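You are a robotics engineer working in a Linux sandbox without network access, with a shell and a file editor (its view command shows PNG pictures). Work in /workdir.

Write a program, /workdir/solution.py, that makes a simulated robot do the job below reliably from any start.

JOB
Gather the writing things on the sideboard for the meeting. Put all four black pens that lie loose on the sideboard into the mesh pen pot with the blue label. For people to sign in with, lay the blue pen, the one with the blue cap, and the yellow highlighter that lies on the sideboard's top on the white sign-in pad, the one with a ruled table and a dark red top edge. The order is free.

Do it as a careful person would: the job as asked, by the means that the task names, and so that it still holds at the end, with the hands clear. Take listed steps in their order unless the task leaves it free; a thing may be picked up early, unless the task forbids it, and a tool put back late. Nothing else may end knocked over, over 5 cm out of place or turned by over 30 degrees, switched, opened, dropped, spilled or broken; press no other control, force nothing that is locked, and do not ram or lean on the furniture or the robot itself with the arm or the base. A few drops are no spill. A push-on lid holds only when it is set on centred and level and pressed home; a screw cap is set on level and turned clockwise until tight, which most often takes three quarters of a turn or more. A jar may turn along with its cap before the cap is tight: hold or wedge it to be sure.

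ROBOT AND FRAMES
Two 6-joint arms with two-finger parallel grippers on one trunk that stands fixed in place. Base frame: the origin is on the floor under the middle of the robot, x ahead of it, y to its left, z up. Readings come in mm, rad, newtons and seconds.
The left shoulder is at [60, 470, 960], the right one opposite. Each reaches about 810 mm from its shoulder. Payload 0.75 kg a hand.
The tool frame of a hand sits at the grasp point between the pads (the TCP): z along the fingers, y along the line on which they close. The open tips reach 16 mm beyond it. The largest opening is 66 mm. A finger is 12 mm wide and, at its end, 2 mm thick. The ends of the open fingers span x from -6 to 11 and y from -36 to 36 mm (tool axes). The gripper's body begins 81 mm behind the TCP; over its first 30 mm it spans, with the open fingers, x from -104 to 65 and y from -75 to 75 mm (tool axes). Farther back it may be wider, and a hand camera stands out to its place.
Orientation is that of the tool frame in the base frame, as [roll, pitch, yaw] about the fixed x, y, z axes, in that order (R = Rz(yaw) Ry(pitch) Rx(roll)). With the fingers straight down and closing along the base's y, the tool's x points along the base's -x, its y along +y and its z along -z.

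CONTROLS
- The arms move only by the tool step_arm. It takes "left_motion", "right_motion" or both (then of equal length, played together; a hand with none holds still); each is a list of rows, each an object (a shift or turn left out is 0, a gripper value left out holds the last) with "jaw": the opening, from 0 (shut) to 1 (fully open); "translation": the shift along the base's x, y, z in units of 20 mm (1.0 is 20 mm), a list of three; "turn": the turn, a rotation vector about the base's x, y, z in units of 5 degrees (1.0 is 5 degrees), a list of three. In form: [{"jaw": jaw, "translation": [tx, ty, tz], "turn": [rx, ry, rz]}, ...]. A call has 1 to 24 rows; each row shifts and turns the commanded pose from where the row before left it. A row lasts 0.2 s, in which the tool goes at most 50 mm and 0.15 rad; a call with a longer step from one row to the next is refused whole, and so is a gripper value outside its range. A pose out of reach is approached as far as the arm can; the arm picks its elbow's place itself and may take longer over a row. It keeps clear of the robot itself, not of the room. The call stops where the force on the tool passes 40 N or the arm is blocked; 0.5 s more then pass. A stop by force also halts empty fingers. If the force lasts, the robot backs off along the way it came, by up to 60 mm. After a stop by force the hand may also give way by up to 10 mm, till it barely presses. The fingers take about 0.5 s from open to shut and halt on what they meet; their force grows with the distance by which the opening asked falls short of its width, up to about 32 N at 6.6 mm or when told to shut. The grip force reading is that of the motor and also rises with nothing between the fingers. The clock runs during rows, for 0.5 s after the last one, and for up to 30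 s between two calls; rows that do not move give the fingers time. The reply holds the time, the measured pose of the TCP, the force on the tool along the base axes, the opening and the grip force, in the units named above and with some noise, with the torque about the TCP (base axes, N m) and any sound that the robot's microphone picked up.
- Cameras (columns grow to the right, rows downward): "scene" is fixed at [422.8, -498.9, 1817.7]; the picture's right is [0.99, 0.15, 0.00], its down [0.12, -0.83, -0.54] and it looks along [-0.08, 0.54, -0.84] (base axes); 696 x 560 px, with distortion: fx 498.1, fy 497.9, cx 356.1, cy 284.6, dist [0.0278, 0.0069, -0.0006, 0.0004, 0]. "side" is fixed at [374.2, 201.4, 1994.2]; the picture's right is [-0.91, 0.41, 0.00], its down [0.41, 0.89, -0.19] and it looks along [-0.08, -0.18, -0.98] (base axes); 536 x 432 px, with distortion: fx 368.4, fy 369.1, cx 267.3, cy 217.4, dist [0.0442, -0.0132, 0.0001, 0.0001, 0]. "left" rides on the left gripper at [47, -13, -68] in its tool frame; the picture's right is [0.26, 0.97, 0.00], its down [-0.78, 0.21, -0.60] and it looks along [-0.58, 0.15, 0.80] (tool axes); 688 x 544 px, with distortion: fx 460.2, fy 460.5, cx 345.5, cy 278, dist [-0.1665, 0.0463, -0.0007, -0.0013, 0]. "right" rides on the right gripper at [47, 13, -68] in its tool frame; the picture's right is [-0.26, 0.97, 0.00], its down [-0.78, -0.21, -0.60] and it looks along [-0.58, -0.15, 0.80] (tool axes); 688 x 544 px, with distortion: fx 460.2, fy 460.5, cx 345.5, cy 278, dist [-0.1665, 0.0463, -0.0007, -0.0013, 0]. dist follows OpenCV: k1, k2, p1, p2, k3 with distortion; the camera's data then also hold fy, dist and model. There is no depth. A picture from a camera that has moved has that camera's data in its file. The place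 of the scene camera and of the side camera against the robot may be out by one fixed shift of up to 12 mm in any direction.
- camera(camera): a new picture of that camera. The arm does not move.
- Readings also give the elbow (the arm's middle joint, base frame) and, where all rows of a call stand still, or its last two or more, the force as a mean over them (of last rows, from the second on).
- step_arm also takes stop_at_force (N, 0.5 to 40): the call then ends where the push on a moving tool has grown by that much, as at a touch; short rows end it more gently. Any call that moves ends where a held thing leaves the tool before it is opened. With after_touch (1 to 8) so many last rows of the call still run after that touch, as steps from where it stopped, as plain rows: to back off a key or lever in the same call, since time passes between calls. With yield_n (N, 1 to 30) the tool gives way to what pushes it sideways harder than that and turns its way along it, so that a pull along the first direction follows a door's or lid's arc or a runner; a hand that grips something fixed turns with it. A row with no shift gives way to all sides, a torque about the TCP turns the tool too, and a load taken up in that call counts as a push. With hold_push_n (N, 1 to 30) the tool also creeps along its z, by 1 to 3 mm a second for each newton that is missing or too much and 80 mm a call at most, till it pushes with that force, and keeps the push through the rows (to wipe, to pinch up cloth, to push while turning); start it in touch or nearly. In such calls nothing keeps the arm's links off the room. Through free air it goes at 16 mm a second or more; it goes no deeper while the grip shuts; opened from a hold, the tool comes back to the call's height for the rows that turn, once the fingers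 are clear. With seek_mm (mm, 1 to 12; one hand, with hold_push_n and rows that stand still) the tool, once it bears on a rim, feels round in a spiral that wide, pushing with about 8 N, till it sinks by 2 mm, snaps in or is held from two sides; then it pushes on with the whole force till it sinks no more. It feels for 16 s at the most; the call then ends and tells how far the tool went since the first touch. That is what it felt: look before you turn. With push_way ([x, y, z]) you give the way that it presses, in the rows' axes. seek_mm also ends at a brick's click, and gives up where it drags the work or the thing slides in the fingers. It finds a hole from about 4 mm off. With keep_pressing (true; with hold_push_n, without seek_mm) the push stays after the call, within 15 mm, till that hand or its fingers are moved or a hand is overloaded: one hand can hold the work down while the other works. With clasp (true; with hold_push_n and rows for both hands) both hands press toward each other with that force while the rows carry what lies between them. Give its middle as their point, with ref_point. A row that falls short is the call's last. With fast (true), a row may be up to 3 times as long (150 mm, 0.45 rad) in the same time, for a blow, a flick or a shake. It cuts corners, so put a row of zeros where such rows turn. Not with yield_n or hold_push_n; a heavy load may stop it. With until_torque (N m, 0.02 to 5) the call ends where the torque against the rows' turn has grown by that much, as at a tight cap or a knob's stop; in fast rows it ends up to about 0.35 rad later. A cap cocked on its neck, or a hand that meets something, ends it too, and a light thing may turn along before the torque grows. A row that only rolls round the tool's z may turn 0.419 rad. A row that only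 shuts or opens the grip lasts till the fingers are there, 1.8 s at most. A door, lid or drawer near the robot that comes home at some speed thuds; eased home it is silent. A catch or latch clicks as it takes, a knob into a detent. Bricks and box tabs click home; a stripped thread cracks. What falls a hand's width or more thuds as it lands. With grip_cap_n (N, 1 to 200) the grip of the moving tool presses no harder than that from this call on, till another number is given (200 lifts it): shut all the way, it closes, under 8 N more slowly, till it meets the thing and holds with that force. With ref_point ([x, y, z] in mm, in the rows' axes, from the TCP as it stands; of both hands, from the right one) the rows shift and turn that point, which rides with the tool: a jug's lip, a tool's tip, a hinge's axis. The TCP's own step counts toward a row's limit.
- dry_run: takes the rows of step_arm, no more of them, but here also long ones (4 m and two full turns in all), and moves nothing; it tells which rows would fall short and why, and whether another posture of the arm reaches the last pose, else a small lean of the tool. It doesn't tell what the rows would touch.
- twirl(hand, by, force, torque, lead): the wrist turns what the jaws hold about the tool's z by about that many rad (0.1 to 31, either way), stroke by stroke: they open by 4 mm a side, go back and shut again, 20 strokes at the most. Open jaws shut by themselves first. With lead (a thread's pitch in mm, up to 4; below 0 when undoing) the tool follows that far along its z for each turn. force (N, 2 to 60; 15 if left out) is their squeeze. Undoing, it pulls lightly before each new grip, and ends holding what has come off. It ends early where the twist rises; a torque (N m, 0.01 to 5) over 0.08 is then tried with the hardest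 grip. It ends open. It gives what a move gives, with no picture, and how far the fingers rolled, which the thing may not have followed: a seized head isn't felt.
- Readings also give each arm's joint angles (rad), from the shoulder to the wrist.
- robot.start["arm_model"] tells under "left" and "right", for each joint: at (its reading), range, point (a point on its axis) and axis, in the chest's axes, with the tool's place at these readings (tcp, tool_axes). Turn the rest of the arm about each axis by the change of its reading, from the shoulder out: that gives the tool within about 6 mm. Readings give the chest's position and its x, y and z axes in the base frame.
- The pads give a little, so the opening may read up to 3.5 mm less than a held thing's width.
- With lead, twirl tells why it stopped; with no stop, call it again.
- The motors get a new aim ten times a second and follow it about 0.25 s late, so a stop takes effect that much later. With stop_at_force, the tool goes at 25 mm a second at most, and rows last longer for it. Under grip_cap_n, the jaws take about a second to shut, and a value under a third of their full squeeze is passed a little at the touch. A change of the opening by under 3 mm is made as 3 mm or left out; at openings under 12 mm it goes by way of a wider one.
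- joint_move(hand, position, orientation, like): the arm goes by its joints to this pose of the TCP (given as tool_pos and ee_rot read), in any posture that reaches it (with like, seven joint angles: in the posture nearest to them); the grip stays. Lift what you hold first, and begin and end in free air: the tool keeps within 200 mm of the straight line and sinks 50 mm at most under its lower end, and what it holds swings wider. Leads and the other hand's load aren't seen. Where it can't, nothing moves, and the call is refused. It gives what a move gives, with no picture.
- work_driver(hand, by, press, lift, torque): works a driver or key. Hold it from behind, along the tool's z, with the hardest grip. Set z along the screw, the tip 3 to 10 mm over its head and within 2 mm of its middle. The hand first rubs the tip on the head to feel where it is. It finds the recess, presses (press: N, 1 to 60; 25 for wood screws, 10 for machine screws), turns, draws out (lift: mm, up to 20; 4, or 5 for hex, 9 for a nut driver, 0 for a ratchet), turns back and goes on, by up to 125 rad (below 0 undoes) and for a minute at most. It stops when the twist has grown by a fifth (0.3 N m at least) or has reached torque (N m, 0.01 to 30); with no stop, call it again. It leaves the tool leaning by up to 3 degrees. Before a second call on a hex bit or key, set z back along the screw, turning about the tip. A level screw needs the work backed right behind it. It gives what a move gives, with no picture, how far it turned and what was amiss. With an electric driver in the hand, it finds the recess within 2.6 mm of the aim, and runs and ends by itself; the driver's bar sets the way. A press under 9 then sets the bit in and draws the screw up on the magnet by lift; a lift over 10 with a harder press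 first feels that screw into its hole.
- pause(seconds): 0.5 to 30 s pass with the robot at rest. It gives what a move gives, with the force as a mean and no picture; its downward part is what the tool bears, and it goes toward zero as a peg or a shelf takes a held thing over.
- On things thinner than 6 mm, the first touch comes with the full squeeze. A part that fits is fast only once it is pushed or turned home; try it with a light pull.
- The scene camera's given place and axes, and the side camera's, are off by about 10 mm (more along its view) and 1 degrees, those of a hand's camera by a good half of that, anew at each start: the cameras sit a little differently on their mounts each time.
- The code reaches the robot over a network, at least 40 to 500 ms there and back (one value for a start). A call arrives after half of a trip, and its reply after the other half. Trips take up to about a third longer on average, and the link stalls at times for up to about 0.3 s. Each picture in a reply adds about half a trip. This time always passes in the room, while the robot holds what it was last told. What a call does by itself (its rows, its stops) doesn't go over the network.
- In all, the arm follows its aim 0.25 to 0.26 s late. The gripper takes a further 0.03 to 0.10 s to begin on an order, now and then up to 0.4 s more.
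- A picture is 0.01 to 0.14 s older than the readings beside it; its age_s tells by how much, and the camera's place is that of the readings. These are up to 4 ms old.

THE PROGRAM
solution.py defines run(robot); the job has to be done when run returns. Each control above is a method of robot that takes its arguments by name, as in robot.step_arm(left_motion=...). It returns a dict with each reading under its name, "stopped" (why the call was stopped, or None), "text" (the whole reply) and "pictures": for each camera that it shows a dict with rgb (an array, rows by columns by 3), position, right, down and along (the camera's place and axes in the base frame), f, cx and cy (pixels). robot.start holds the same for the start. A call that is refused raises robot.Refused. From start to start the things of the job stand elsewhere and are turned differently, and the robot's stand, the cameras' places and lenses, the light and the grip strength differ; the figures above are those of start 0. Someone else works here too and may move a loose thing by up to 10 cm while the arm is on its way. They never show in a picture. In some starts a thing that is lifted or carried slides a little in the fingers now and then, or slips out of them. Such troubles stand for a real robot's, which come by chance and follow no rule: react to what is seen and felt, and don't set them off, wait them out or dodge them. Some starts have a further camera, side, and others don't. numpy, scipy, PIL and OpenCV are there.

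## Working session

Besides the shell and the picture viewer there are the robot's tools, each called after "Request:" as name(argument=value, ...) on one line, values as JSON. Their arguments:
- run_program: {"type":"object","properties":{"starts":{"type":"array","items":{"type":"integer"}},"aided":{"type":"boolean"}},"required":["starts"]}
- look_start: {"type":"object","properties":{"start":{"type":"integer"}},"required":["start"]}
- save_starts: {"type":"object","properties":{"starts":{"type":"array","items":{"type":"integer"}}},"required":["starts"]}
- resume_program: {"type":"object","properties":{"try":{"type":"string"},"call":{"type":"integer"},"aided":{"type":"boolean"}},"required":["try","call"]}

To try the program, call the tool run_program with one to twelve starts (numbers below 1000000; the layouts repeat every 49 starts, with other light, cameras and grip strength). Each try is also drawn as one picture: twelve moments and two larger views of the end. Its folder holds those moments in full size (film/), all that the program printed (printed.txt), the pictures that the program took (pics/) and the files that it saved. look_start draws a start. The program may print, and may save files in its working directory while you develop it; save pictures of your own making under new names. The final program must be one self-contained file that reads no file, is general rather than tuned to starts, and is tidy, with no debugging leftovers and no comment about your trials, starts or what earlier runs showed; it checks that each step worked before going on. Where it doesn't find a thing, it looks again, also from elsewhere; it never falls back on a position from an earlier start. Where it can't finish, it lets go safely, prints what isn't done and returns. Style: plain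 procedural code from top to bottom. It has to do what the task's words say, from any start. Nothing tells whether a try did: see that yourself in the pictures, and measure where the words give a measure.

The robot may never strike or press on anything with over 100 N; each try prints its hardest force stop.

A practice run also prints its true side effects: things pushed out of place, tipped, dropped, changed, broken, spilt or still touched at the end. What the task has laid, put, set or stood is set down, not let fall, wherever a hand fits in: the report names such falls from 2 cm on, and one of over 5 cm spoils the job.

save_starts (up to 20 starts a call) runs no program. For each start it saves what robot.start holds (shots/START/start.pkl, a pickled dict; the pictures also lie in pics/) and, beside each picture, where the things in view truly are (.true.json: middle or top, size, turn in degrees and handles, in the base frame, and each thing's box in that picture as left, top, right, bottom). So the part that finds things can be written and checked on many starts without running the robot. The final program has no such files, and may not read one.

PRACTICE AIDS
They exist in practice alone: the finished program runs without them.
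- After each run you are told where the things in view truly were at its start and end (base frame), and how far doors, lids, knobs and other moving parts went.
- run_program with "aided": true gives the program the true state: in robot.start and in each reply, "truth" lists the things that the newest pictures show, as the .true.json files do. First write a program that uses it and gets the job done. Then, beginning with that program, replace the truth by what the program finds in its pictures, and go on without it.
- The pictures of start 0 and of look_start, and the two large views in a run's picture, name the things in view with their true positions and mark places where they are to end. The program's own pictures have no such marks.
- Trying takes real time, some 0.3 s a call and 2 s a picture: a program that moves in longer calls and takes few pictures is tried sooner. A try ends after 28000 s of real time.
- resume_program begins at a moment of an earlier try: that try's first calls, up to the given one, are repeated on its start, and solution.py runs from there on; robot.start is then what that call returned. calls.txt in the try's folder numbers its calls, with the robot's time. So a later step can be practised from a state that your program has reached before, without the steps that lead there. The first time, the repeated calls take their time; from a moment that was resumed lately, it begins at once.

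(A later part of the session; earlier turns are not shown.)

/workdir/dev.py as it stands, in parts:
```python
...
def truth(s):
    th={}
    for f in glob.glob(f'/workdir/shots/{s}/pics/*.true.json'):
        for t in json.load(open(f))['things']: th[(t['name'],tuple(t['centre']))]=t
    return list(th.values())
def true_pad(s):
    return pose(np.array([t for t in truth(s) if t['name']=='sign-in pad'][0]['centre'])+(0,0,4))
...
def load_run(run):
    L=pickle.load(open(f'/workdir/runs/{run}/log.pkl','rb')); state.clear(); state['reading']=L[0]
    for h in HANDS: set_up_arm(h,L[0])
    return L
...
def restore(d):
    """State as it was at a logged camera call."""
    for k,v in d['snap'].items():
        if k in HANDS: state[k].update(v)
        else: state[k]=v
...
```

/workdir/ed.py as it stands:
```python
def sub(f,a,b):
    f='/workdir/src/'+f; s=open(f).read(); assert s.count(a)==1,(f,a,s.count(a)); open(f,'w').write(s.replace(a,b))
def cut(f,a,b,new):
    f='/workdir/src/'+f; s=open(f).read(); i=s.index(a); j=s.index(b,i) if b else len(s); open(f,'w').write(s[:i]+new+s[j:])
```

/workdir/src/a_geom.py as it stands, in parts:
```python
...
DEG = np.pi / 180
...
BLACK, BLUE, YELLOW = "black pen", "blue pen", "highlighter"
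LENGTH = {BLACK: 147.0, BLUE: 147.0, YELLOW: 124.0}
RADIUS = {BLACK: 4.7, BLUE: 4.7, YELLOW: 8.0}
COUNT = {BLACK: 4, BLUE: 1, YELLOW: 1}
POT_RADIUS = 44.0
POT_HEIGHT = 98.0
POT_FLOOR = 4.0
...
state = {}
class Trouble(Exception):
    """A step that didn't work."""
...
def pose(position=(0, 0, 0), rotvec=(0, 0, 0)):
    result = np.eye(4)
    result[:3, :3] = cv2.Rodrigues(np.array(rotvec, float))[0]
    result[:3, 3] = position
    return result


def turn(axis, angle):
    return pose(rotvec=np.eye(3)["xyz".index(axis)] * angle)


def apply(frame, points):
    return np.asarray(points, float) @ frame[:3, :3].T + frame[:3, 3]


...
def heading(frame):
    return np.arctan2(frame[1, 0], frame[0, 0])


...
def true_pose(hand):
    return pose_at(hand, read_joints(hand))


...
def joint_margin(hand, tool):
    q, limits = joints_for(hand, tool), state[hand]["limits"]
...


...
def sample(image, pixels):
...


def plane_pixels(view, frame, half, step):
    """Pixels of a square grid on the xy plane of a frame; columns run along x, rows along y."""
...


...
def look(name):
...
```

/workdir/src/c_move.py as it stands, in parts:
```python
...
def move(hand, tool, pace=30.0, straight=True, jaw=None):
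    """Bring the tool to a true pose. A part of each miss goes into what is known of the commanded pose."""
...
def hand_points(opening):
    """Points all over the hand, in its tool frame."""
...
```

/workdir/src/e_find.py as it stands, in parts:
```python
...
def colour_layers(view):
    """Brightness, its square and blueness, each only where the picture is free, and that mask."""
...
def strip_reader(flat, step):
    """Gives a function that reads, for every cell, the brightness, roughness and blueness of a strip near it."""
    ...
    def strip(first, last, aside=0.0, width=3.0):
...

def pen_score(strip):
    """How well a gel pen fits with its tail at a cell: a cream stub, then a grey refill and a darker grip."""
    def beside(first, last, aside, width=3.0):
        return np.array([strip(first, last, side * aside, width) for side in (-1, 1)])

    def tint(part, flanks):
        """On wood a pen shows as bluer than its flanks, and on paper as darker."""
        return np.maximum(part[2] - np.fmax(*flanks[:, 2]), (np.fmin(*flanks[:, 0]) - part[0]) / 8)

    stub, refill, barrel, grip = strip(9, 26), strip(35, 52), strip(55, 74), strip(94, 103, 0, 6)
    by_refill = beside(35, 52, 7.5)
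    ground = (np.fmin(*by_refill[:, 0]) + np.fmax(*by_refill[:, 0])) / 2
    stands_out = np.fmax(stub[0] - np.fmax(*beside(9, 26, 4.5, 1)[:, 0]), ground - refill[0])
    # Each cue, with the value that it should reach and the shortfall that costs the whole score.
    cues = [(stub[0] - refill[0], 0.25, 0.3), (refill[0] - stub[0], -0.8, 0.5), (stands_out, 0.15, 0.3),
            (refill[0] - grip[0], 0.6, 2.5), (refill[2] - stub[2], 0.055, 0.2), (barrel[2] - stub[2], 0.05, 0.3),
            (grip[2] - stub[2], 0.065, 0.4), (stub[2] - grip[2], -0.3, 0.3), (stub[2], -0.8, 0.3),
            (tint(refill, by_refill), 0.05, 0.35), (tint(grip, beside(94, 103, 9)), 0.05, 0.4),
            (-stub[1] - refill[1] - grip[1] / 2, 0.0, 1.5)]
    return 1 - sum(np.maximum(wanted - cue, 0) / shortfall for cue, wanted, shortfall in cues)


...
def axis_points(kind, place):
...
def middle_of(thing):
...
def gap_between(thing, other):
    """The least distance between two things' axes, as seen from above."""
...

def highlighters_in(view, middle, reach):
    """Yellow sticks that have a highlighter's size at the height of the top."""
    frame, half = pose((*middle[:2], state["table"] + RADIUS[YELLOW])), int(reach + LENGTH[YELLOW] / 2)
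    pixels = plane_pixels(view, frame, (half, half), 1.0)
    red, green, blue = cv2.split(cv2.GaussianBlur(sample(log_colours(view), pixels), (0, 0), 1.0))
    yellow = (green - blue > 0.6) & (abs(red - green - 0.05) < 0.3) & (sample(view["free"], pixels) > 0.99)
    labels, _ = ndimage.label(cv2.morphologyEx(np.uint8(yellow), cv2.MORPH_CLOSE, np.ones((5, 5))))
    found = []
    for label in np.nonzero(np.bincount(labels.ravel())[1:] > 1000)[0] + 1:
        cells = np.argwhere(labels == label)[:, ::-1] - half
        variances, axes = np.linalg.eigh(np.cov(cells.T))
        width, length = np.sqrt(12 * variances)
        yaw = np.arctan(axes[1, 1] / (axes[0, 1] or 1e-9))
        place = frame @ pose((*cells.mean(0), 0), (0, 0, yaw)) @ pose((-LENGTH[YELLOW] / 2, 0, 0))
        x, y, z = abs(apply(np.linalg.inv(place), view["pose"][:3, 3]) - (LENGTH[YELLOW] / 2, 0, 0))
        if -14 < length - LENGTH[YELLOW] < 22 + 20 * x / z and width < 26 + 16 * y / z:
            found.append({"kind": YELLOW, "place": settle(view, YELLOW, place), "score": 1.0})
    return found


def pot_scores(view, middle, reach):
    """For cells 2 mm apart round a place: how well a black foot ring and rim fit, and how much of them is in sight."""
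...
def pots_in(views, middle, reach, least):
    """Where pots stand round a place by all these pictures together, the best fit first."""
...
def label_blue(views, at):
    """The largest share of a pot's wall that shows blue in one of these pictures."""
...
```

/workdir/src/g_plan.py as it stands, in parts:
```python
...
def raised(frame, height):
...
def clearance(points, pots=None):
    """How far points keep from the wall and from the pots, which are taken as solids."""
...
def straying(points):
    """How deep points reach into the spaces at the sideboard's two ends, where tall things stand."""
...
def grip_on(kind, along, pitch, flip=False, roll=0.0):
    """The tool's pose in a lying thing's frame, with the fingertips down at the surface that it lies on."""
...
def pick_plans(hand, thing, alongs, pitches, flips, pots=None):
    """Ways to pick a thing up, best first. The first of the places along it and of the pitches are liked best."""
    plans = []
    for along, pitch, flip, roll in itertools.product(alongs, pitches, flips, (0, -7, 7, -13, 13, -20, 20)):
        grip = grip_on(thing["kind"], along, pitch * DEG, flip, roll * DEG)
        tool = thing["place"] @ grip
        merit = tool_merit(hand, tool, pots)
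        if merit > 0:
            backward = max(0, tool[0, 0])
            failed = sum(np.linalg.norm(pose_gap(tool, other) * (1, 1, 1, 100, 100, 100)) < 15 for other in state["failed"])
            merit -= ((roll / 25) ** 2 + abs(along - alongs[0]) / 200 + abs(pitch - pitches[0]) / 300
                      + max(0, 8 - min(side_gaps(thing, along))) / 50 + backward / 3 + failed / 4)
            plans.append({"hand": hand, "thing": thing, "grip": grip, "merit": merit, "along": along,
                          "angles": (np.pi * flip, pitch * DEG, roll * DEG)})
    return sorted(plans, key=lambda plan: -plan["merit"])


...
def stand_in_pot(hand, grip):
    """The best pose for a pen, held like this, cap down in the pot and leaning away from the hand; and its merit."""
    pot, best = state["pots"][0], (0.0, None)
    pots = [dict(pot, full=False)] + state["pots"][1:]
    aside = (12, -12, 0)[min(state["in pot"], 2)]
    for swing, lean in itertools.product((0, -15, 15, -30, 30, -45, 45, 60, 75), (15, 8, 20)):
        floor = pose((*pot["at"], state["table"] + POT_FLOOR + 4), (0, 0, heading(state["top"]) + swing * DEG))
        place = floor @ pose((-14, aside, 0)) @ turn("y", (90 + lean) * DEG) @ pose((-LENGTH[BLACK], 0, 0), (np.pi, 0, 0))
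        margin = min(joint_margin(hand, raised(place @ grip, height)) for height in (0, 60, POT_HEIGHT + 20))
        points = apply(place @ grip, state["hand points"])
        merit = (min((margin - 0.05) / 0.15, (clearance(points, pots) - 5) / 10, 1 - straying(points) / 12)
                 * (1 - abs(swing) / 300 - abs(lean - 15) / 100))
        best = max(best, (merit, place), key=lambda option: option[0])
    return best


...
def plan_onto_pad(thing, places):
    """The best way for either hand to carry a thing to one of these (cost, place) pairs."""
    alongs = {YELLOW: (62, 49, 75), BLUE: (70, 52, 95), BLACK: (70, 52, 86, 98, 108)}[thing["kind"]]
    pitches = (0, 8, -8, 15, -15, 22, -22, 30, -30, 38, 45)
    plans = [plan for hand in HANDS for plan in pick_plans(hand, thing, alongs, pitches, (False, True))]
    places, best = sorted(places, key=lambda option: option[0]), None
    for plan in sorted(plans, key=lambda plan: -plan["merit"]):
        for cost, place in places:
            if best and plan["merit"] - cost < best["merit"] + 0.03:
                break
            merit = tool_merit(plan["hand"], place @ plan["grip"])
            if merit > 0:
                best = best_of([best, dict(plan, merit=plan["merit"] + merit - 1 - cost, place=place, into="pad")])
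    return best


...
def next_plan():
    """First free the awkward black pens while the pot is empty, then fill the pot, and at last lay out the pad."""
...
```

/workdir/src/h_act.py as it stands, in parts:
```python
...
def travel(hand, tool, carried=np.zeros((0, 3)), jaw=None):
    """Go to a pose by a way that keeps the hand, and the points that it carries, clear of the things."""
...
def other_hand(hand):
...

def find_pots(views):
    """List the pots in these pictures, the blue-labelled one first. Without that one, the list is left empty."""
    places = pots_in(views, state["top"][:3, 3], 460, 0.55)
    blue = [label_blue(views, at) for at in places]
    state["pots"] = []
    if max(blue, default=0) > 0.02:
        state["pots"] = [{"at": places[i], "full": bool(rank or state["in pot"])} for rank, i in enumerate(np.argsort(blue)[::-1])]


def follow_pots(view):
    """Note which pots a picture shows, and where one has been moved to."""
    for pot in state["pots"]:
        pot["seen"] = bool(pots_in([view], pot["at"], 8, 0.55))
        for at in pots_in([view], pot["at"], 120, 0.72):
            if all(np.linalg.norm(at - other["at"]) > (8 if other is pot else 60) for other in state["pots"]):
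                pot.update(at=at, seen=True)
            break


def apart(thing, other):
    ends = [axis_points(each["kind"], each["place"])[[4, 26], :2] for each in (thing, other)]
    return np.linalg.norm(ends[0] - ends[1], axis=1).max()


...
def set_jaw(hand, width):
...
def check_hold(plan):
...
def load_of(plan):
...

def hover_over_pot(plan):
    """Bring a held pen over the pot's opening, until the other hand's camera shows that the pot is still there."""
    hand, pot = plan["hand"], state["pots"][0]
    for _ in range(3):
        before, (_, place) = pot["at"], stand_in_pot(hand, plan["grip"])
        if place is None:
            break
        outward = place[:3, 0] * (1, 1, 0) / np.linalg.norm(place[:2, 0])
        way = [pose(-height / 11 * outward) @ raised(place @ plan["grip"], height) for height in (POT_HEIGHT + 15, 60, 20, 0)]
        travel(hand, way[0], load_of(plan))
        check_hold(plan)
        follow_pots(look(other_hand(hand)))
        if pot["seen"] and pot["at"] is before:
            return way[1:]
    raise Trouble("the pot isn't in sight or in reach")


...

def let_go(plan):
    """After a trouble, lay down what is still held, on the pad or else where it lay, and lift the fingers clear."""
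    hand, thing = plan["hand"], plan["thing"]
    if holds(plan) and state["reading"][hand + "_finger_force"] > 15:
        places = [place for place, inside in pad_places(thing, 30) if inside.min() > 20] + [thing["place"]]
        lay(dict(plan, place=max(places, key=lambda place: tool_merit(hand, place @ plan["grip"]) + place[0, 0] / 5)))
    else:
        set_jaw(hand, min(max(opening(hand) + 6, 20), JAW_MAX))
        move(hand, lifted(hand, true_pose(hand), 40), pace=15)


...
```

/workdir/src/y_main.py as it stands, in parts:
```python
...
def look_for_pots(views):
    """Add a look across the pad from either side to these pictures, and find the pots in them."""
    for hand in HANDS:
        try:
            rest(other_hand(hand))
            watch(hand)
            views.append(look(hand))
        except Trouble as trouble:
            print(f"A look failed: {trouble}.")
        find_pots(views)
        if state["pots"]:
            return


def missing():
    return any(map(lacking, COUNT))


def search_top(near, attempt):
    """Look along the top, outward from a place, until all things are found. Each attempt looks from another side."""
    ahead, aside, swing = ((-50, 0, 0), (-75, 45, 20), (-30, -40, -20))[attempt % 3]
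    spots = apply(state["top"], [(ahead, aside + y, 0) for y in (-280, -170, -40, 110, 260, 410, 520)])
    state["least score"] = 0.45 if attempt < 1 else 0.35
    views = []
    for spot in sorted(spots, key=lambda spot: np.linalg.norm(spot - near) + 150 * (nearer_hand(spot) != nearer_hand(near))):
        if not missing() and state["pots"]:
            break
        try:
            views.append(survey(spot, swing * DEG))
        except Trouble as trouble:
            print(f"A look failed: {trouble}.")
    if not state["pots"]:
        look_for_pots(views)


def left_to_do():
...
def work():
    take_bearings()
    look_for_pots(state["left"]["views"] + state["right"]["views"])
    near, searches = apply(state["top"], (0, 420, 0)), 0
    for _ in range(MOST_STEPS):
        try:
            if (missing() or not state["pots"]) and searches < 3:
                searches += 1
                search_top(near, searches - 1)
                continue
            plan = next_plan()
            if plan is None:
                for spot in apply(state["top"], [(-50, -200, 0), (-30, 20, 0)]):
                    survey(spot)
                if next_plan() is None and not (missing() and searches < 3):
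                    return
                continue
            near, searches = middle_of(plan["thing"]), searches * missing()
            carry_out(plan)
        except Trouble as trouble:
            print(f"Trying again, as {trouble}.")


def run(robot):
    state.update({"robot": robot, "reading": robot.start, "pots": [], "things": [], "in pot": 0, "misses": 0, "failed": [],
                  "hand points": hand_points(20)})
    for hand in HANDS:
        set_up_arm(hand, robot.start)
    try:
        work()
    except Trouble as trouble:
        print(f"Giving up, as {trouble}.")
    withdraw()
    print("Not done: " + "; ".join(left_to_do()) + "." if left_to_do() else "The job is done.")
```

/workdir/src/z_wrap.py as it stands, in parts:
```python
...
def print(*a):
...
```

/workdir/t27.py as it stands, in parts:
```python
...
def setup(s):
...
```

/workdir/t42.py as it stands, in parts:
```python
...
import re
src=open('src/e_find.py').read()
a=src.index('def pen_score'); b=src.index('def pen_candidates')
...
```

```bash
cd /workdir && cp -r src /tmp/src_013 && python - <<'E'
from ed import *
sub('e_find.py','''def pen_score(strip):
    """How well a gel pen fits with its tail at a cell: a cream stub, then a grey refill and a darker grip."""
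    def beside(first, last, aside, width=3.0):
        return np.array([strip(first, last, side * aside, width) for side in (-1, 1)])

''','''def beside(strip, first, last, aside, width=3.0):
    return np.array([strip(first, last, side * aside, width) for side in (-1, 1)])


def pen_score(strip):
    """How well a gel pen fits with its tail at a cell: a cream stub, then a grey refill and a darker grip."""
''')
sub('e_find.py','beside(35, 52, 7.5)','beside(strip, 35, 52, 7.5)')
sub('e_find.py','beside(9, 26, 4.5, 1)','beside(strip, 9, 26, 4.5, 1)')
sub('e_find.py','beside(94, 103, 9)','beside(strip, 94, 103, 9)')
sub('e_find.py','''def highlighters_in(view, middle, reach):''','''def held_pen_score(strip):
    """How well a pen in the air fits with its tail at a cell: a barrel that stands out, then a dark grip."""
    barrel, grip = strip(45, 76), strip(85, 107, 0, 6)
    flanks = beside(strip, 45, 76, 8) - barrel
    stands_out = np.hypot(flanks[:, 0], 3 * flanks[:, 2]).min(0)
    darker = np.minimum(beside(strip, 85, 107, 9)[:, 0].min(0), strip(62, 76)[0]) - grip[0]
    return np.minimum(stands_out, 0.3) + np.minimum(darker, 0.4) + darker / 100 - barrel[1] - grip[1]


def seen_grip(view, tool, grip):
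    """The grip on a pen that may have slid or swung in the fingers, if a picture from the side shows it well."""
    step, best = 1.5, (0.34, grip)
    for swing in range(-30, 101, 2):
        swung = pose((0, 0, 10), (0, swing * DEG, 0)) @ pose((0, 0, -10))
        place = tool @ swung @ np.linalg.inv(grip) @ turn("x", 90 * DEG)
        flat = sample(colour_layers(view), plane_pixels(view, place @ pose((48, 0, 0)), (72, 21), step))
        _, top, _, cell = cv2.minMaxLoc(np.nan_to_num(held_pen_score(strip_reader(flat, step)))[9:20, 6:27])
        if top > best[0]:
            place = place @ pose((*(np.array(cell) - (10, 5)) * step, 0), (-90 * DEG, 0, 0))
            best = (top, np.linalg.inv(place) @ tool)
    return best[1]


def highlighters_in(view, middle, reach):''')
sub('g_plan.py','''    for swing, lean in itertools.product((0, -15, 15, -30, 30, -45, 45, 60, 75), (15, 8, 20)):
        floor = pose((*pot["at"], state["table"] + POT_FLOOR + 4), (0, 0, heading(state["top"]) + swing * DEG))
        place = floor @ pose((-14, aside, 0)) @ turn("y", (90 + lean) * DEG) @ pose((-LENGTH[BLACK], 0, 0), (np.pi, 0, 0))
        margin = min(joint_margin(hand, raised(place @ grip, height)) for height in (0, 60, POT_HEIGHT + 20))
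        points = apply(place @ grip, state["hand points"])
        merit = (min((margin - 0.05) / 0.15, (clearance(points, pots) - 5) / 10, 1 - straying(points) / 12)
                 * (1 - abs(swing) / 300 - abs(lean - 15) / 100))
        best = max(best, (merit, place), key=lambda option: option[0])
    return best
''','''    spin = np.pi * (grip[2, 2] < 0)  # puts the hand on the pot's near side
    for swing, lean in itertools.product((0, -15, 15, -30, 30, -45, 45, 60, 75), (15, 8, 20, 0)):
        floor = pose((*pot["at"], state["table"] + POT_FLOOR + 4), (0, 0, heading(state["top"]) + swing * DEG))
        place = floor @ pose((-14, aside, 0)) @ turn("y", (90 + lean) * DEG) @ pose((-LENGTH[BLACK], 0, 0), (spin, 0, 0))
        margin = min(joint_margin(hand, raised(place @ grip, height)) for height in (0, 60, POT_HEIGHT + 20))
        points = apply(place @ grip, state["hand points"])
        merit = (min((margin - 0.05) / 0.15, (clearance(points, pots) - 5) / 10, 1 - straying(points) / 12)
                 * (1 - abs(swing) / 300 - abs(lean - 15) / 100))
        best = max(best, (merit, place), key=lambda option: option[0])
    return best
''')
E
cat > t61.py <<'E'
from dev import *
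import os
H=pickle.load(open('hover.pkl','rb')); rng=np.random.default_rng(0); o=[]
def tip(g): return apply(np.linalg.inv(g),(147,0,0))
for h in H:
    v=h['view']; v['free']=h['free'].astype(np.float32); t=time.process_time()
    a=rng.uniform(-95,25); s=rng.uniform(-8,8)
    wrong=pose((s,0,0))@h['grip']@pose((0,0,10),(0,-a*DEG,0))@pose((0,0,-10))
    g=seen_grip(v,h['tool'],h['grip']); g2=seen_grip(v,h['tool'],wrong); state['table']=h['table']
    sc,seen=pot_scores(v,h['pot'],8); fit=cv2.GaussianBlur(sc/np.maximum(seen,.65),(0,0),.7).max()
    o.append((np.linalg.norm(tip(g)-tip(h['grip'])),np.linalg.norm(tip(g2)-tip(h['grip'])),fit,time.process_time()-t)); v.pop('layers')
o=np.array(o); print(np.sort(o[:,0])); print(np.sort(o[:,1])); print(np.sort(o[:,2])); print(o[:,3].mean())
for run in sorted(r for r in os.listdir('runs') if r[:3] in ('012','013')):
    L=load_run(run); restore(L[-1]); state['hand points']=hand_points(20); row=[]
    for a in (-20,-10,0,10,20,30,40,50,60,70,80,90):
        g=grip_on(BLACK,24,35*DEG)@pose((0,0,10),(0,-a*DEG,0))@pose((0,0,-10)); row.append(stand_in_pot('right',g)[0])
    print(run,np.array(row))
E
python t61.py
```

```text
[0.   0.   0.21 1.03 1.05 1.2  1.32 1.5  1.5  1.5  1.5  1.5  1.5  1.5  1.5  1.5  1.5  1.79 2.1  2.1  2.12 2.12 2.12 2.12 2.12 2.12 2.44 2.92 3.   3.   3.   3.   3.05 3.22 3.22 3.26 3.35 3.35 3.35
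 3.35 3.35 3.43 3.43 3.89 4.02 4.24 4.24 4.24 4.48 4.5  4.5  4.52 4.53 4.74 4.74 4.99 5.92 5.95 6.15 6.72]
[0.22 0.51 0.57 0.68 1.3  1.48 1.59 1.67 1.79 1.83 1.9  1.93 1.96 2.08 2.09 2.11 2.11 2.16 2.22 2.25 2.32 2.32 2.58 2.66 2.81 2.85 2.85 2.85 2.85 2.86 2.94 3.01 3.22 3.26 3.28 3.35 3.52 3.56 3.63
 3.89 4.01 4.07 4.15 4.42 4.49 4.51 4.55 4.63 4.7  4.8  4.85 4.97 5.03 5.29 5.82 5.9  5.91 6.37 6.6  8.46]
[0.61 0.62 0.64 0.65 0.66 0.68 0.69 0.69 0.71 0.73 0.74 0.75 0.75 0.75 0.75 0.75 0.76 0.76 0.76 0.76 0.76 0.76 0.76 0.76 0.77 0.77 0.77 0.77 0.78 0.78 0.78 0.78 0.78 0.78 0.78 0.79 0.79 0.79 0.79
 0.79 0.8  0.8  0.8  0.81 0.81 0.81 0.82 0.82 0.82 0.82 0.84 0.84 0.84 0.86 0.86 0.86 0.86 0.87 0.87 0.87]
0.08355994731666666
012_start0 [1.   1.   1.   1.   1.   0.93 0.93 0.85 0.85 0.93 1.   1.  ]
012_start1019 [0.95 0.95 1.   1.   1.   0.96 0.92 0.85 0.93 1.   1.   1.  ]
012_start103 [0.95 0.96 1.   0.95 0.95 0.88 0.84 0.79 0.93 0.93 1.   1.  ]
012_start37 [0.95 1.   1.   1.   1.   0.93 0.93 0.85 0.85 0.98 1.   1.  ]
012_start59 [0.9  0.9  0.9  0.87 0.85 0.83 0.83 0.8  0.85 0.83 0.83 0.83]
012_start73 [0.95 1.   1.   1.   1.   0.93 0.93 0.85 0.85 0.93 1.   1.  ]
013_start51 [0.95 0.9  0.87 0.85 0.85 0.83 0.83 0.8  0.85 0.79 0.78 0.82]
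013_start52 [0.9  0.9  0.87 0.85 0.85 0.83 0.83 0.8  0.85 0.79 0.78 0.82]
013_start54 [0.95 1.   1.   0.99 0.95 0.9  0.88 0.8  0.93 1.   1.   1.  ]
013_start55 [0.9  0.9  0.85 0.85 0.85 0.83 0.83 0.8  0.85 0.79 0.78 0.82]
013_start57 [0.95 1.   1.   1.   0.96 0.95 0.88 0.8  0.85 1.   1.   1.  ]
013_start60 [0.95 0.95 0.94 0.9  0.9  0.88 0.84 0.79 0.85 0.81 0.83 0.87]
013_start62 [0.95 1.   1.   1.   1.   0.93 0.93 0.85 0.85 0.93 1.   1.  ]
013_start63 [0.95 0.95 1.   0.95 0.95 0.9  0.88 0.8  0.93 1.   1.   1.  ]
```

```bash
cd /workdir && cat > t62.py <<'E'
from dev import *
H=pickle.load(open('hover.pkl','rb')); o=[]
for h in H:
    v=h['view']; v['free']=h['free'].astype(np.float32); state['table']=h['table']; row=[]
    for at in (h['pot'],):
        sc,seen=pot_scores(v,at,120); fit=cv2.GaussianBlur(sc/np.maximum(seen,.65),(0,0),.7)
        yy,xx=np.mgrid[-120:121:2,-120:121:2]; r=np.hypot(xx,yy)
        row+=[fit[r<9].max(),fit[(r>14)&(r<40)].max(),fit[r>=40].max(), r.ravel()[fit.argmax()]]
    o.append(row); v.pop('layers')
o=np.array(o)
for k in range(o.shape[1]): print(np.sort(o[:,k])[[0,1,2,3,15,30,45,-4,-3,-2,-1]])
E
python t62.py
```

```text
[0.61 0.61 0.63 0.63 0.75 0.78 0.81 0.86 0.87 0.87 0.87]
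[0.35 0.35 0.36 0.37 0.39 0.42 0.45 0.57 0.61 0.64 0.72]
[0.37 0.38 0.38 0.39 0.4  0.42 0.45 0.47 0.47 0.47 0.48]
[ 0.    0.    0.    0.    4.    4.    6.32  8.25  8.25  8.94 10.77]
```

```bash
cd /workdir && python - <<'E'
from ed import *
cut('h_act.py','def hover_over_pot(plan):','def let_go(plan):','''def way_into_pot(hand, grip):
    """The tool's poses from over the pot's opening down to where a held pen reaches its floor."""
    _, place = stand_in_pot(hand, grip)
    if place is None:
        raise Trouble("the pot is out of reach")
    heights = np.array([POT_HEIGHT + 15, 60, 20, 0])
    return [pose(height * ((0, 0, 1) - place[:3, 0] * (1, 1, 0) / 3)) @ place @ grip for height in heights]


def pen_end(hand, grip):
    return apply(true_pose(hand) @ np.linalg.inv(grip), (LENGTH[BLACK], 0, 0))


def insert(plan):
    """Stand a held pen in the pot. The other hand's camera checks both before the pen goes in and before it is let go."""
    hand, grip, pot = plan["hand"], plan["grip"], state["pots"][0]
    for _ in range(4):
        aimed_at, (over, *down) = pot["at"], way_into_pot(hand, grip)
        travel(hand, over, load_of(dict(plan, grip=grip)))
        check_hold(plan)
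        view = look(other_hand(hand))
        follow_pots(view, 0.55)
        seen = seen_grip(view, true_pose(hand), grip)
        if np.linalg.norm(pen_end(hand, seen) - pen_end(hand, grip)) > 9:
            grip = seen
        elif pot["seen"] and pot["at"] is aimed_at:
            for tool in down:
                move(hand, tool, pace=15)
            follow_pots(look(other_hand(hand)), 0.55)
            if pot["seen"] and np.linalg.norm(pen_end(hand, grip)[:2] - pot["at"]) < POT_RADIUS:
                set_jaw(hand, 30)
                state["in pot"] += 1
                pot["full"] = True
                move(hand, raised(true_pose(hand), 30) @ pose((0, 0, -30)), pace=15)
                return
            move(hand, over, pace=15)
    state["pot found"] = pot["seen"]
    raise Trouble("the pen couldn't be lined up with the pot")


''')
cut('h_act.py','def find_pots(views):','def apart(','''def find_pots(views):
    """List the pots in these pictures, if the blue-labelled one is among them. That one comes first."""
    places = pots_in(views, state["top"][:3, 3], 460, 0.55)
    blue = [label_blue(views, at) for at in places]
    state["pot found"] = max(blue, default=0) > 0.02
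    if state["pot found"]:
        state["pots"] = [{"at": places[i], "full": bool(rank or state["in pot"])} for rank, i in enumerate(np.argsort(blue)[::-1])]


def follow_pots(view, least):
    """Note which pots a picture shows, and where one has been moved to if it fits at least that well there."""
    for pot in state["pots"]:
        pot["seen"] = bool(pots_in([view], pot["at"], 8, 0.52))
        for at in pots_in([view], pot["at"], 120, least)[:1]:
            if all(np.linalg.norm(at - other["at"]) > (8 if other is pot else 60) for other in state["pots"]):
                pot.update(at=at, seen=True)


''')
sub('h_act.py','''    follow_pots(view)
    view, known''','''    follow_pots(view, 0.72)
    view, known''')
sub('g_plan.py','''    if state["pots"]:
        direct''','''    if state["pot found"]:
        direct''')
sub('y_main.py','''        if state["pots"]:
            return''','''        if state["pot found"]:
            return''')
sub('y_main.py','''    return any(map(lacking, COUNT))''','''    return any(map(lacking, COUNT)) or not state["pot found"]''')
sub('y_main.py','''if not missing() and state["pots"]:''','''if not missing():''')
sub('y_main.py','''    if not state["pots"]:
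        look_for''','''    if not state["pot found"]:
        look_for''')
sub('y_main.py','''if (missing() or not state["pots"]) and searches < 3:''','''if missing() and searches < 3:''')
sub('y_main.py','''"pots": [], "things": [], "in pot": 0, "misses": 0, "failed": [],
                  "hand points": hand_points(20)})''','''"pots": [], "pot found": False, "things": [], "in pot": 0,
                  "misses": 0, "failed": [], "hand points": hand_points(20)})''')
E
cat ed.py; grep -n "def insert" -A30 src/h_act.py | head -5
```

```text
def sub(f,a,b):
    f='/workdir/src/'+f; s=open(f).read(); assert s.count(a)==1,(f,a,s.count(a)); open(f,'w').write(s.replace(a,b))
def cut(f,a,b,new):
    f='/workdir/src/'+f; s=open(f).read(); i=s.index(a); j=s.index(b,i) if b else len(s); open(f,'w').write(s[:i]+new+s[j:])
220:def insert(plan):
221-    """Stand a held pen in the pot. The other hand's camera checks both before the pen goes in and before it is let go."""
222-    hand, grip, pot = plan["hand"], plan["grip"], state["pots"][0]
223-    for _ in range(4):
224-        aimed_at, (over, *down) = pot["at"], way_into_pot(hand, grip)
```

```bash
cd /workdir && cat t27.py; python - <<'E'
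from dev import *
for t in truth(0):
    print(t['name'],np.array(t['centre'])-true_pad(0)[:3,3],t.get('size'),t.get('yaw'))
E
```

```text
# dry planning on true layouts
from dev import *
def setup(s):
    load_start(s); th=truth(s); pad=true_pad(s); p=pad[:3,3]
    state.update({'pad':pad,'top':raised(pad,-8),'table':900,'in pot':0,'failed':[],'hand points':hand_points(20)})
    pot=[t for t in th if t['name']=='blue-labelled pen pot']
    state['pots']=[{'at':np.array(pot[0]['centre'][:2]),'full':False},{'at':p[:2]+(143,-148),'full':True}]
    state['things']=[{'kind':BLACK,'place':pose(p+(x-67,y,-3.3),(0,0,a*DEG))} for x,y,a in ((-47,-154,1),(-61,-166,0),(-41,-190,0),(-30,-203,-2))]
    state['things']+=[{'kind':BLUE,'place':pose(p+(-46,118,-3.3),(0,0,np.pi))},{'kind':YELLOW,'place':pose(p+(-189,418,0))}]
if __name__=='__main__':
  for s in map(int,sys.argv[1:]):
    setup(s); p=state['pad'][:3,3]; print('start',s,p,state['pots'][0]['at']-p[:2])
    for k in range(14):
        t=time.time(); plan=next_plan()
        if not plan: break
        th=plan['thing']; print('  ',plan['hand'],th['kind'],(middle_of(th)-p)[:2].round(),'->',plan['into'],(middle_of(dict(th,place=plan['place']))-p)[:2].round(),round(heading(plan['place'])/DEG),'merit %.2f'%plan['merit'],plan['along'],(np.array(plan['angles'])/DEG).round(),'%.1fs'%(time.time()-t))
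        state['things']=[e for e in state['things'] if e is not th]
        if plan['into']=='pot': state['in pot']+=1; state['pots'][0]['full']=True
        else: state['things'].append(dict(th,place=plan['place']))
    print('  ',left_to_do(),flush=True)
gel pen [ -30. -205.   -3.] [11.0, 10.0, 134.0] 88.0
blue-labelled pen pot [ -98. -301.   41.] [89.0, 87.0, 98.0] 84.0
gel pen [ -41. -190.   -3.] [11.0, 10.0, 134.0] 90.0
gel pen [ -61. -166.   -3.] [11.0, 10.0, 134.0] 90.0
gel pen [ -47. -154.   -3.] [11.0, 10.0, 134.0] 91.0
gel pen [-113.  118.   -3.] [11.0, 10.0, 134.0] -90.0
sign-in pad [ 0.  0. -4.] [210.0, 297.0, 8.0] -90.0
highlighter [-119.  418.    0.] [16.0, 16.0, 109.0] -90.0
highlighter cap [-167.  418.    1.] [17.0, 17.0, 39.0] -90.0
start key [  2. 622.  11.] None None
pen cap [   1. -166.   -2.] [11.0, 12.0, 32.0] 90.0
second key [  2. 641.  11.] None None
guest sign [  67. -330.  121.] [74.0, 197.0, 103.0] -90.0
pen cap [  15. -153.   -2.] [11.0, 12.0, 32.0] 91.0
chair sign [  67. -330.  106.] [74.0, 197.0, 103.0] -90.0
minute key [  2. 660.  11.] None None
```

```bash
cd /workdir && ls shots | tr '\n' ' '; sed -i "s/'in pot':0,/'in pot':0,'pot found':True,/" t27.py && cat > t63.py <<'E'
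# dry planning with one thing moved
from t27 import *
rng=np.random.default_rng(int(sys.argv[1])); starts=[int(s) for s in __import__('os').listdir('shots')]
def free(p):
    P=lambda t: axis_points(t['kind'],t['place'])[:,:2]-p[:2]
    boxes=[(-148.5,148.5,-105,105),(-31,165,-367,-293),(-150,150,135,365),(-25,45,610,675)]
    def inbox(q,r): return any(((q[:,0]>a-r)&(q[:,0]<b+r)&(q[:,1]>c-r)&(q[:,1]<d+r)).any() for a,b,c,d in boxes)
    pot=state['pots'][0]['at']-p[:2]
    if inbox(pot[None],38) or pot[0]<-120 or pot[1]<-345 or np.linalg.norm(pot-(143,-148))<92: return False
    for t in state['things']:
        q=P(t); r=RADIUS[t['kind']]+1
        if inbox(q,r) or q[15,0]<-130 or q[:,0].max()>180: return False
        if any(np.linalg.norm(q+p[:2]-o['at'],axis=1).min()<44+r for o in state['pots']): return False
        if any(gap_between(t,o)<10 for o in state['things'] if o is not t): return False
    return True
for n in range(int(sys.argv[2])):
    s=rng.choice(starts); k=rng.choice([0,1,2,3,4,5,5,6,6])
    for tries in range(300):
        setup(s); p=state['pad'][:3,3]; a=rng.uniform(0,2*np.pi); d=rng.uniform(30,100)*np.array([np.cos(a),np.sin(a),0]); rot=rng.choice([0,rng.uniform(-.6,.6)])
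        if k==6: state['pots'][0]['at']=state['pots'][0]['at']+d[:2]
        else:
            t=state['things'][k]; t['place']=pose(d)@t['place']@pose((70,0,0),(0,0,rot))@pose((-70,0,0))
        if free(p): break
    else: print('no room',s,k); continue
    what='pot '+str((state['pots'][0]['at']-p[:2]).round()) if k==6 else f"{k} {(middle_of(t)-p)[:2].round()} {rot/DEG:.0f}"
    seq=[]
    for _ in range(14):
        plan=next_plan()
        if not plan: break
        th=plan['thing']; seq.append(f"{plan['hand'][0]}{th['kind'][2]}{plan['into'][1]}{plan['merit']:.1f}")
        state['things']=[e for e in state['things'] if e is not th]
        if plan['into']=='pot': state['in pot']+=1; state['pots'][0]['full']=True
        else: state['things'].append(dict(th,place=plan['place']))
    print(s,p[:2],what,' '.join(seq),left_to_do() or '',flush=True)
E
(timeout 500 python t63.py 1 30 > /tmp/o1.txt 2>&1 &); timeout 500 python t63.py 2 30 > /tmp/o2.txt 2>&1; sleep 5; cat /tmp/o1.txt /tmp/o2.txt
```

```text
0 1 10 11 12 13 14 15 16 17 18 19 2 20 21 22 23 24 25 26 27 28 29 3 30 31 32 33 34 35 36 37 38 39 4 5 6 7 8 9 19 [560. -71.] 4 [-44. 121.] 0 raa0.6 raa0.2 rao1.0 rao0.9 rao0.9 rao0.9 lga0.5 lua0.4 
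6 [560. -71.] pot [-113. -288.] raa0.6 raa0.3 rao1.0 rao1.0 rao0.6 rao0.5 lga0.5 rua0.7 
37 [560. -71.] pot [ -86. -307.] raa0.1 rao1.0 rao0.8 rao1.0 rao0.4 lga0.5 rua0.7 
19 [560. -71.] 1 [ -92. -128.] 13 raa0.6 raa0.2 rao1.0 rao0.9 rao1.0 rao1.0 lga0.5 rua0.7 
35 [560. -71.] 5 [-79. 420.] 0 raa0.6 rao0.9 rao0.8 rao0.9 rao0.7 lga0.5 rua0.7 
0 [510. -21.] 0 [   7. -154.] 0 raa0.4 raa0.1 rao1.0 rao0.9 rao0.9 rao0.9 lga0.8 lua0.6 
2 [560. -71.] 0 [  -6. -125.] 0 rao0.9 rao0.9 rao0.7 rao0.5 lga0.5 rua0.7 
2 [560. -71.] 5 [-44. 413.] -10 rao0.8 rao0.9 rao0.7 rao0.5 lga0.5 rua0.6 
31 [560. -71.] 5 [-76. 423.] 0 raa0.4 raa0.1 rao1.0 rao1.0 rao0.8 rao0.8 lga0.5 rua0.7 
21 [510. -21.] 2 [-103. -243.] 9 raa0.7 raa-0.5 rao0.9 rao0.9 rao0.8 rao0.9 lga0.8 lua0.6 
14 [ 510. -121.] 3 [ -21. -237.] 0 raa0.7 raa-0.2 rao1.0 rao0.9 rao0.8 rao0.9 lga0.6 rua0.7 
25 [560. -71.] pot [ -69. -271.] raa-0.5 raa-1.6 rao0.9 rao0.9 rao0.8 rao0.8 lga0.5 rua0.7 
5 [ 510. -121.] 3 [  59. -229.] 12 raa0.5 raa-1.0 rao1.0 rao0.9 rao0.6 rao0.7 lga0.6 rua0.7 
22 [ 510. -121.] pot [ -75. -323.] rao0.8 rao0.9 rao0.7 rao0.5 lga0.6 rua0.7 
25 [560. -71.] 1 [ -95. -131.] 0 raa0.6 raa0.2 rao1.0 rao0.9 rao1.0 rao1.0 lga0.5 rua0.7 
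19 [560. -71.] 3 [ -38. -244.] 0 raa0.6 raa-1.0 rao1.0 rao0.9 rao0.9 rao0.9 lga0.5 rua0.7 
23 [560. -71.] 2 [ -93. -267.] -10 raa0.7 rao1.0 rao0.8 rao0.9 lga0.5 rua0.7 ["1 of the black pens weren't put into the pot"]
34 [ 510. -121.] 5 [-89. 435.] 0 raa0.4 raa0.3 rao1.0 rao1.0 rao0.5 rao0.5 lga0.6 rua0.7 
36 [510. -21.] 4 [-86. 128.] 0 rao0.8 rao0.9 rao0.7 rao0.5 lga0.8 lua0.7 
21 [510. -21.] pot [ -92. -277.] raa0.1 raa-0.3 rao1.0 rao1.0 rao0.6 rao0.7 lga0.8 lua0.6 
30 [510. -21.] 2 [  -5. -133.] 0 raa0.5 rao1.0 rao0.9 rao0.8 rao0.9 lga0.8 lua0.6 
29 [560. -71.] 5 [-111.  470.] 0 raa0.3 raa0.1 rao1.0 rao1.0 rao0.6 rao0.5 lga0.4 rua0.6 
14 [ 510. -121.] pot [-116. -251.] raa0.5 raa0.5 raa0.4 raa0.3 rao1.0 rao1.0 rao1.0 rao1.0 lga0.6 rua0.7 
10 [ 610. -121.] pot [ -70. -316.] rao0.8 rao0.8 rao0.7 rao0.5 lga-0.1 rua0.6 
32 [560. -71.] pot [ -71. -258.] raa-0.7 rao1.0 rao0.7 rao0.6 lga0.5 rua0.7 ["1 of the black pens weren't put into the pot"]
36 [510. -21.] pot [-105. -252.] raa0.4 raa0.1 raa-0.3 rao1.0 rao1.0 rao1.0 lga0.8 lua0.6 ["1 of the black pens weren't put into the pot"]
33 [560. -71.] 5 [-130.  451.] -15 raa0.7 raa0.6 rao1.0 rao0.9 rao0.8 rao0.9 lga0.5 rua0.8 
32 [560. -71.] 2 [ -94. -120.] 0 raa0.4 rao1.0 rao1.0 rao0.6 rao0.7 lga0.5 rua0.7 
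36 [510. -21.] pot [-116. -288.] raa0.6 raa0.4 rao1.0 rao1.0 rao0.6 rao0.4 lga0.8 lua0.6 
25 [560. -71.] 5 [-41. 437.] 30 raa0.6 raa0.2 rao1.0 rao0.9 rao0.9 rao1.0 lga0.6 rua0.6 
12 [510. -71.] 2 [ -46. -115.] 0 rao0.8 rao0.9 rao0.8 rao0.5 lga0.7 rua0.6 
17 [510. -21.] 5 [-51. 402.] 0 raa0.6 rao0.9 rao0.8 rao0.9 rao0.6 lga0.8 lua0.6 
35 [560. -71.] 2 [  23. -240.] 24 rao0.8 rao0.9 rao0.3 lga0.5 rua0.7 ["1 of the black pens weren't put into the pot"]
31 [560. -71.] 4 [-32. 129.] 0 raa0.4 raa0.1 rao1.0 rao1.0 rao0.8 rao0.8 lga0.5 lua0.4 
9 [ 560. -121.] 4 [-32. 123.] 0 raa0.7 raa0.4 rao0.9 rao0.9 rao0.8 rao0.8 lga0.5 rua0.6 
37 [560. -71.] 0 [ -83. -117.] 0 raa0.2 raa-0.0 rao1.0 raa-0.0 rao1.0 rao1.0 rao0.9 lga0.5 rua0.7 
31 [560. -71.] 0 [ -14. -117.] -4 raa0.4 raa0.1 rao1.0 rao1.0 rao0.9 rao0.8 lga0.5 rua0.7 
2 [560. -71.] 2 [ -80. -271.] 0 raa-1.2 rao0.9 rao0.8 rao0.9 rao0.5 lga0.5 rua0.7 
32 [560. -71.] 2 [ -19. -246.] 0 raa0.4 rao1.0 rao0.6 rao0.7 lga0.5 rua0.7 ["1 of the black pens weren't put into the pot"]
0 [510. -21.] 0 [ -17. -134.] 0 raa0.4 raa0.1 rao1.0 rao0.9 rao1.0 rao0.9 lga0.8 lua0.6 
37 [560. -71.] 5 [-114.  464.] -2 raa0.3 raa0.1 raa-0.3 rao1.0 rao1.0 rao1.0 rao0.4 lga0.5 rua0.6 
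37 [560. -71.] 4 [-27. 125.] 0 raa0.3 raa0.1 raa-0.3 rao1.0 rao1.0 rao1.0 rao0.4 lga0.5 lua0.4 
17 [510. -21.] 2 [ -32. -124.] -5 raa0.7 rao0.9 rao0.8 rao0.8 rao0.9 lga0.8 lua0.6 
22 [ 510. -121.] pot [ -81. -275.] raa0.2 raa0.2 rao1.0 rao1.0 rao0.7 rao0.7 lga0.6 rua0.7 
20 [510. -21.] pot [-118. -293.] raa0.6 raa0.4 rao1.0 rao1.0 rao0.7 rao0.6 lga0.8 lua0.6 
0 [510. -21.] 3 [ -49. -243.] 0 raa0.4 rao1.0 rao0.8 rao0.9 lga0.8 lua0.6 ["1 of the black pens weren't put into the pot"]
2 [560. -71.] 2 [ -48. -242.] 0 raa-0.3 rao0.9 rao0.8 rao0.9 rao0.5 lga0.5 rua0.7 
39 [560. -71.] 0 [ -10. -225.] 0 raa0.6 raa0.4 raa-0.2 rao1.0 rao0.9 rao1.0 rao0.7 lga0.5 rua0.7 
13 [560. -71.] 5 [-67. 478.] 29 raa0.4 raa0.1 rao1.0 rao0.9 rao0.9 rao1.0 lga0.6 rua0.6 
28 [560. -71.] pot [ -70. -344.] rao0.7 rao0.8 rao0.7 rao0.8 lga0.5 rua0.7 
17 [510. -21.] 0 [ -91. -229.] 0 raa0.6 rao0.9 rao0.9 rao0.6 rao0.5 lga0.8 lua0.6 
0 [510. -21.] 4 [-89. 126.] 0 raa0.4 raa0.1 rao1.0 rao0.9 rao0.9 rao0.9 lga0.8 lua0.7 
4 [ 610. -121.] 3 [  28. -233.] 0 raa0.6 raa-0.2 rao0.9 rao0.9 rao0.8 rao0.9 lga-0.1 rua0.6 
12 [510. -71.] 4 [-77. 118.] 0 rao0.8 rao0.9 rao0.7 rao0.5 lga0.7 rua0.6 
9 [ 560. -121.] 2 [ -52. -131.] -5 raa0.4 rao0.9 rao0.9 rao0.8 rao0.8 lga0.5 rua0.6 
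26 [510. -71.] 5 [-89. 467.] 28 raa0.7 raa0.4 rao1.0 rao0.9 rao0.8 rao0.9 lga0.7 rua0.6 
32 [560. -71.] pot [ -79. -317.] raa0.1 rao1.0 rao0.8 rao0.9 rao0.7 lga0.5 rua0.7 
20 [510. -21.] 5 [-38. 400.] 21 raa0.6 rao0.9 rao0.8 rao0.9 rao0.6 lga0.8 lua0.6 
16 [ 510. -121.] 1 [   2. -169.] 0 raa0.6 raa0.4 raa0.3 rao1.0 raa0.6 rao1.0 rao1.0 rao1.0 lga0.6 rua0.7 
32 [560. -71.] 3 [  71. -227.] -4 raa0.7 raa-0.1 rao1.0 rao1.0 rao0.6 rao0.7 lga0.5 rua0.7 
```

```bash
cd /workdir && cat > t64.py <<'E'
from t27 import *
cases=[(23,2,(-93,-267),-10),(32,6,(-71,-258),0),(36,6,(-105,-252),0),(35,2,(23,-240),24),(32,2,(-19,-246),0),(0,3,(-49,-243),0)]
for s,k,xy,rot in cases:
    setup(s); p=state['pad'][:3,3]
    if k==6: state['pots'][0]['at']=p[:2]+xy
    else: state['things'][k]['place']=pose((*(p[:2]+xy),904.7),(0,0,rot*DEG))@pose((-73.5,0,0))
    seq=[]; t=time.process_time()
    for _ in range(14):
        plan=next_plan()
        if not plan: break
        th=plan['thing']; seq.append(f"{plan['hand'][0]}{th['kind'][2]}{plan['into'][1]}{plan['merit']:.1f}({plan['along']},{','.join(str(round(a/DEG)) for a in plan['angles'])})")
        state['things']=[e for e in state['things'] if e is not th]
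        if plan['into']=='pot': state['in pot']+=1; state['pots'][0]['full']=True
        else: state['things'].append(dict(th,place=plan['place']))
    print(s,(state['pots'][0]['at']-p[:2]),xy,' '.join(seq[:-2]),left_to_do() or '',round(time.process_time()-t),flush=True)
E
python t64.py; sed -i 's/(0, -7, 7, -13, 13, -20, 20))/(0, -7, 7, -13, 13, -20, 20, -30, 30))/; s/BLACK: (70, 52, 86, 98, 108)/BLACK: (70, 52, 86, 98, 108, 30)/' src/g_plan.py; python t64.py
```

```text
23 [-111. -317.] (-93, -267) raa0.7(70,0,8,-7) rao1.0(24,0,35,0) rao0.8(24,0,35,0) rao0.9(17,0,35,0) ["1 of the black pens weren't put into the pot"] 4
32 [ -71. -258.] (-71, -258) raa-0.7(108,180,8,-7) rao1.0(24,0,35,0) rao0.8(17,0,35,0) rao0.6(17,0,35,-13) ["1 of the black pens weren't put into the pot"] 4
36 [-105. -252.] (-105, -252) raa0.4(108,0,15,-7) raa0.1(98,180,8,-7) raa-0.3(86,180,0,-7) rao1.0(24,0,35,0) rao1.0(24,0,35,0) rao1.0(24,0,35,0) ["1 of the black pens weren't put into the pot"] 7
35 [-112. -330.] (23, -240) rao0.8(24,0,25,0) rao0.9(24,0,25,0) rao0.3(17,0,35,-13) ["1 of the black pens weren't put into the pot"] 3
32 [-117. -293.] (-19, -246) raa0.4(108,0,22,-7) rao1.0(24,0,35,0) rao0.6(17,0,35,-7) rao0.7(24,0,35,-13) ["1 of the black pens weren't put into the pot"] 4
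0 [ -98. -301.] (-49, -243) raa0.4(70,0,0,-13) rao1.0(24,0,35,0) rao0.8(17,0,35,0) rao0.9(17,0,35,0) ["1 of the black pens weren't put into the pot"] 4
23 [-111. -317.] (-93, -267) raa0.7(70,0,8,-7) raa-2.0(30,0,38,-30) rao1.0(24,0,35,0) rao0.9(24,0,35,0) rao0.8(24,0,25,0) rao0.9(17,0,35,0)  3
32 [ -71. -258.] (-71, -258) raa-0.7(108,180,8,-7) rao1.0(24,0,35,0) rao0.8(17,0,35,0) rao0.6(17,0,35,-13) ["1 of the black pens weren't put into the pot"] 5
36 [-105. -252.] (-105, -252) raa0.4(108,0,15,-7) raa0.1(98,180,8,-7) raa-0.3(86,180,0,-7) raa-2.7(98,180,-30,30) rao1.0(24,0,35,0) rao1.0(24,0,35,0) rao1.0(24,0,35,0) rao1.0(24,0,35,0)  7
35 [-112. -330.] (23, -240) raa-1.4(70,0,15,-30) rao0.9(24,0,25,0) rao0.8(24,0,25,0) rao0.9(24,0,35,0) rao0.3(17,0,35,-13)  2
32 [-117. -293.] (-19, -246) raa0.4(108,0,22,-7) raa-1.1(70,0,8,-30) rao1.0(24,0,35,0) rao1.0(24,0,35,0) rao0.6(17,0,35,-7) rao0.7(24,0,35,-13)  3
0 [ -98. -301.] (-49, -243) raa0.4(70,0,0,-13) raa-2.0(108,0,22,-30) rao1.0(24,0,35,0) rao0.9(24,0,35,0) rao0.9(17,0,35,0) rao0.9(17,0,35,0)  3
```

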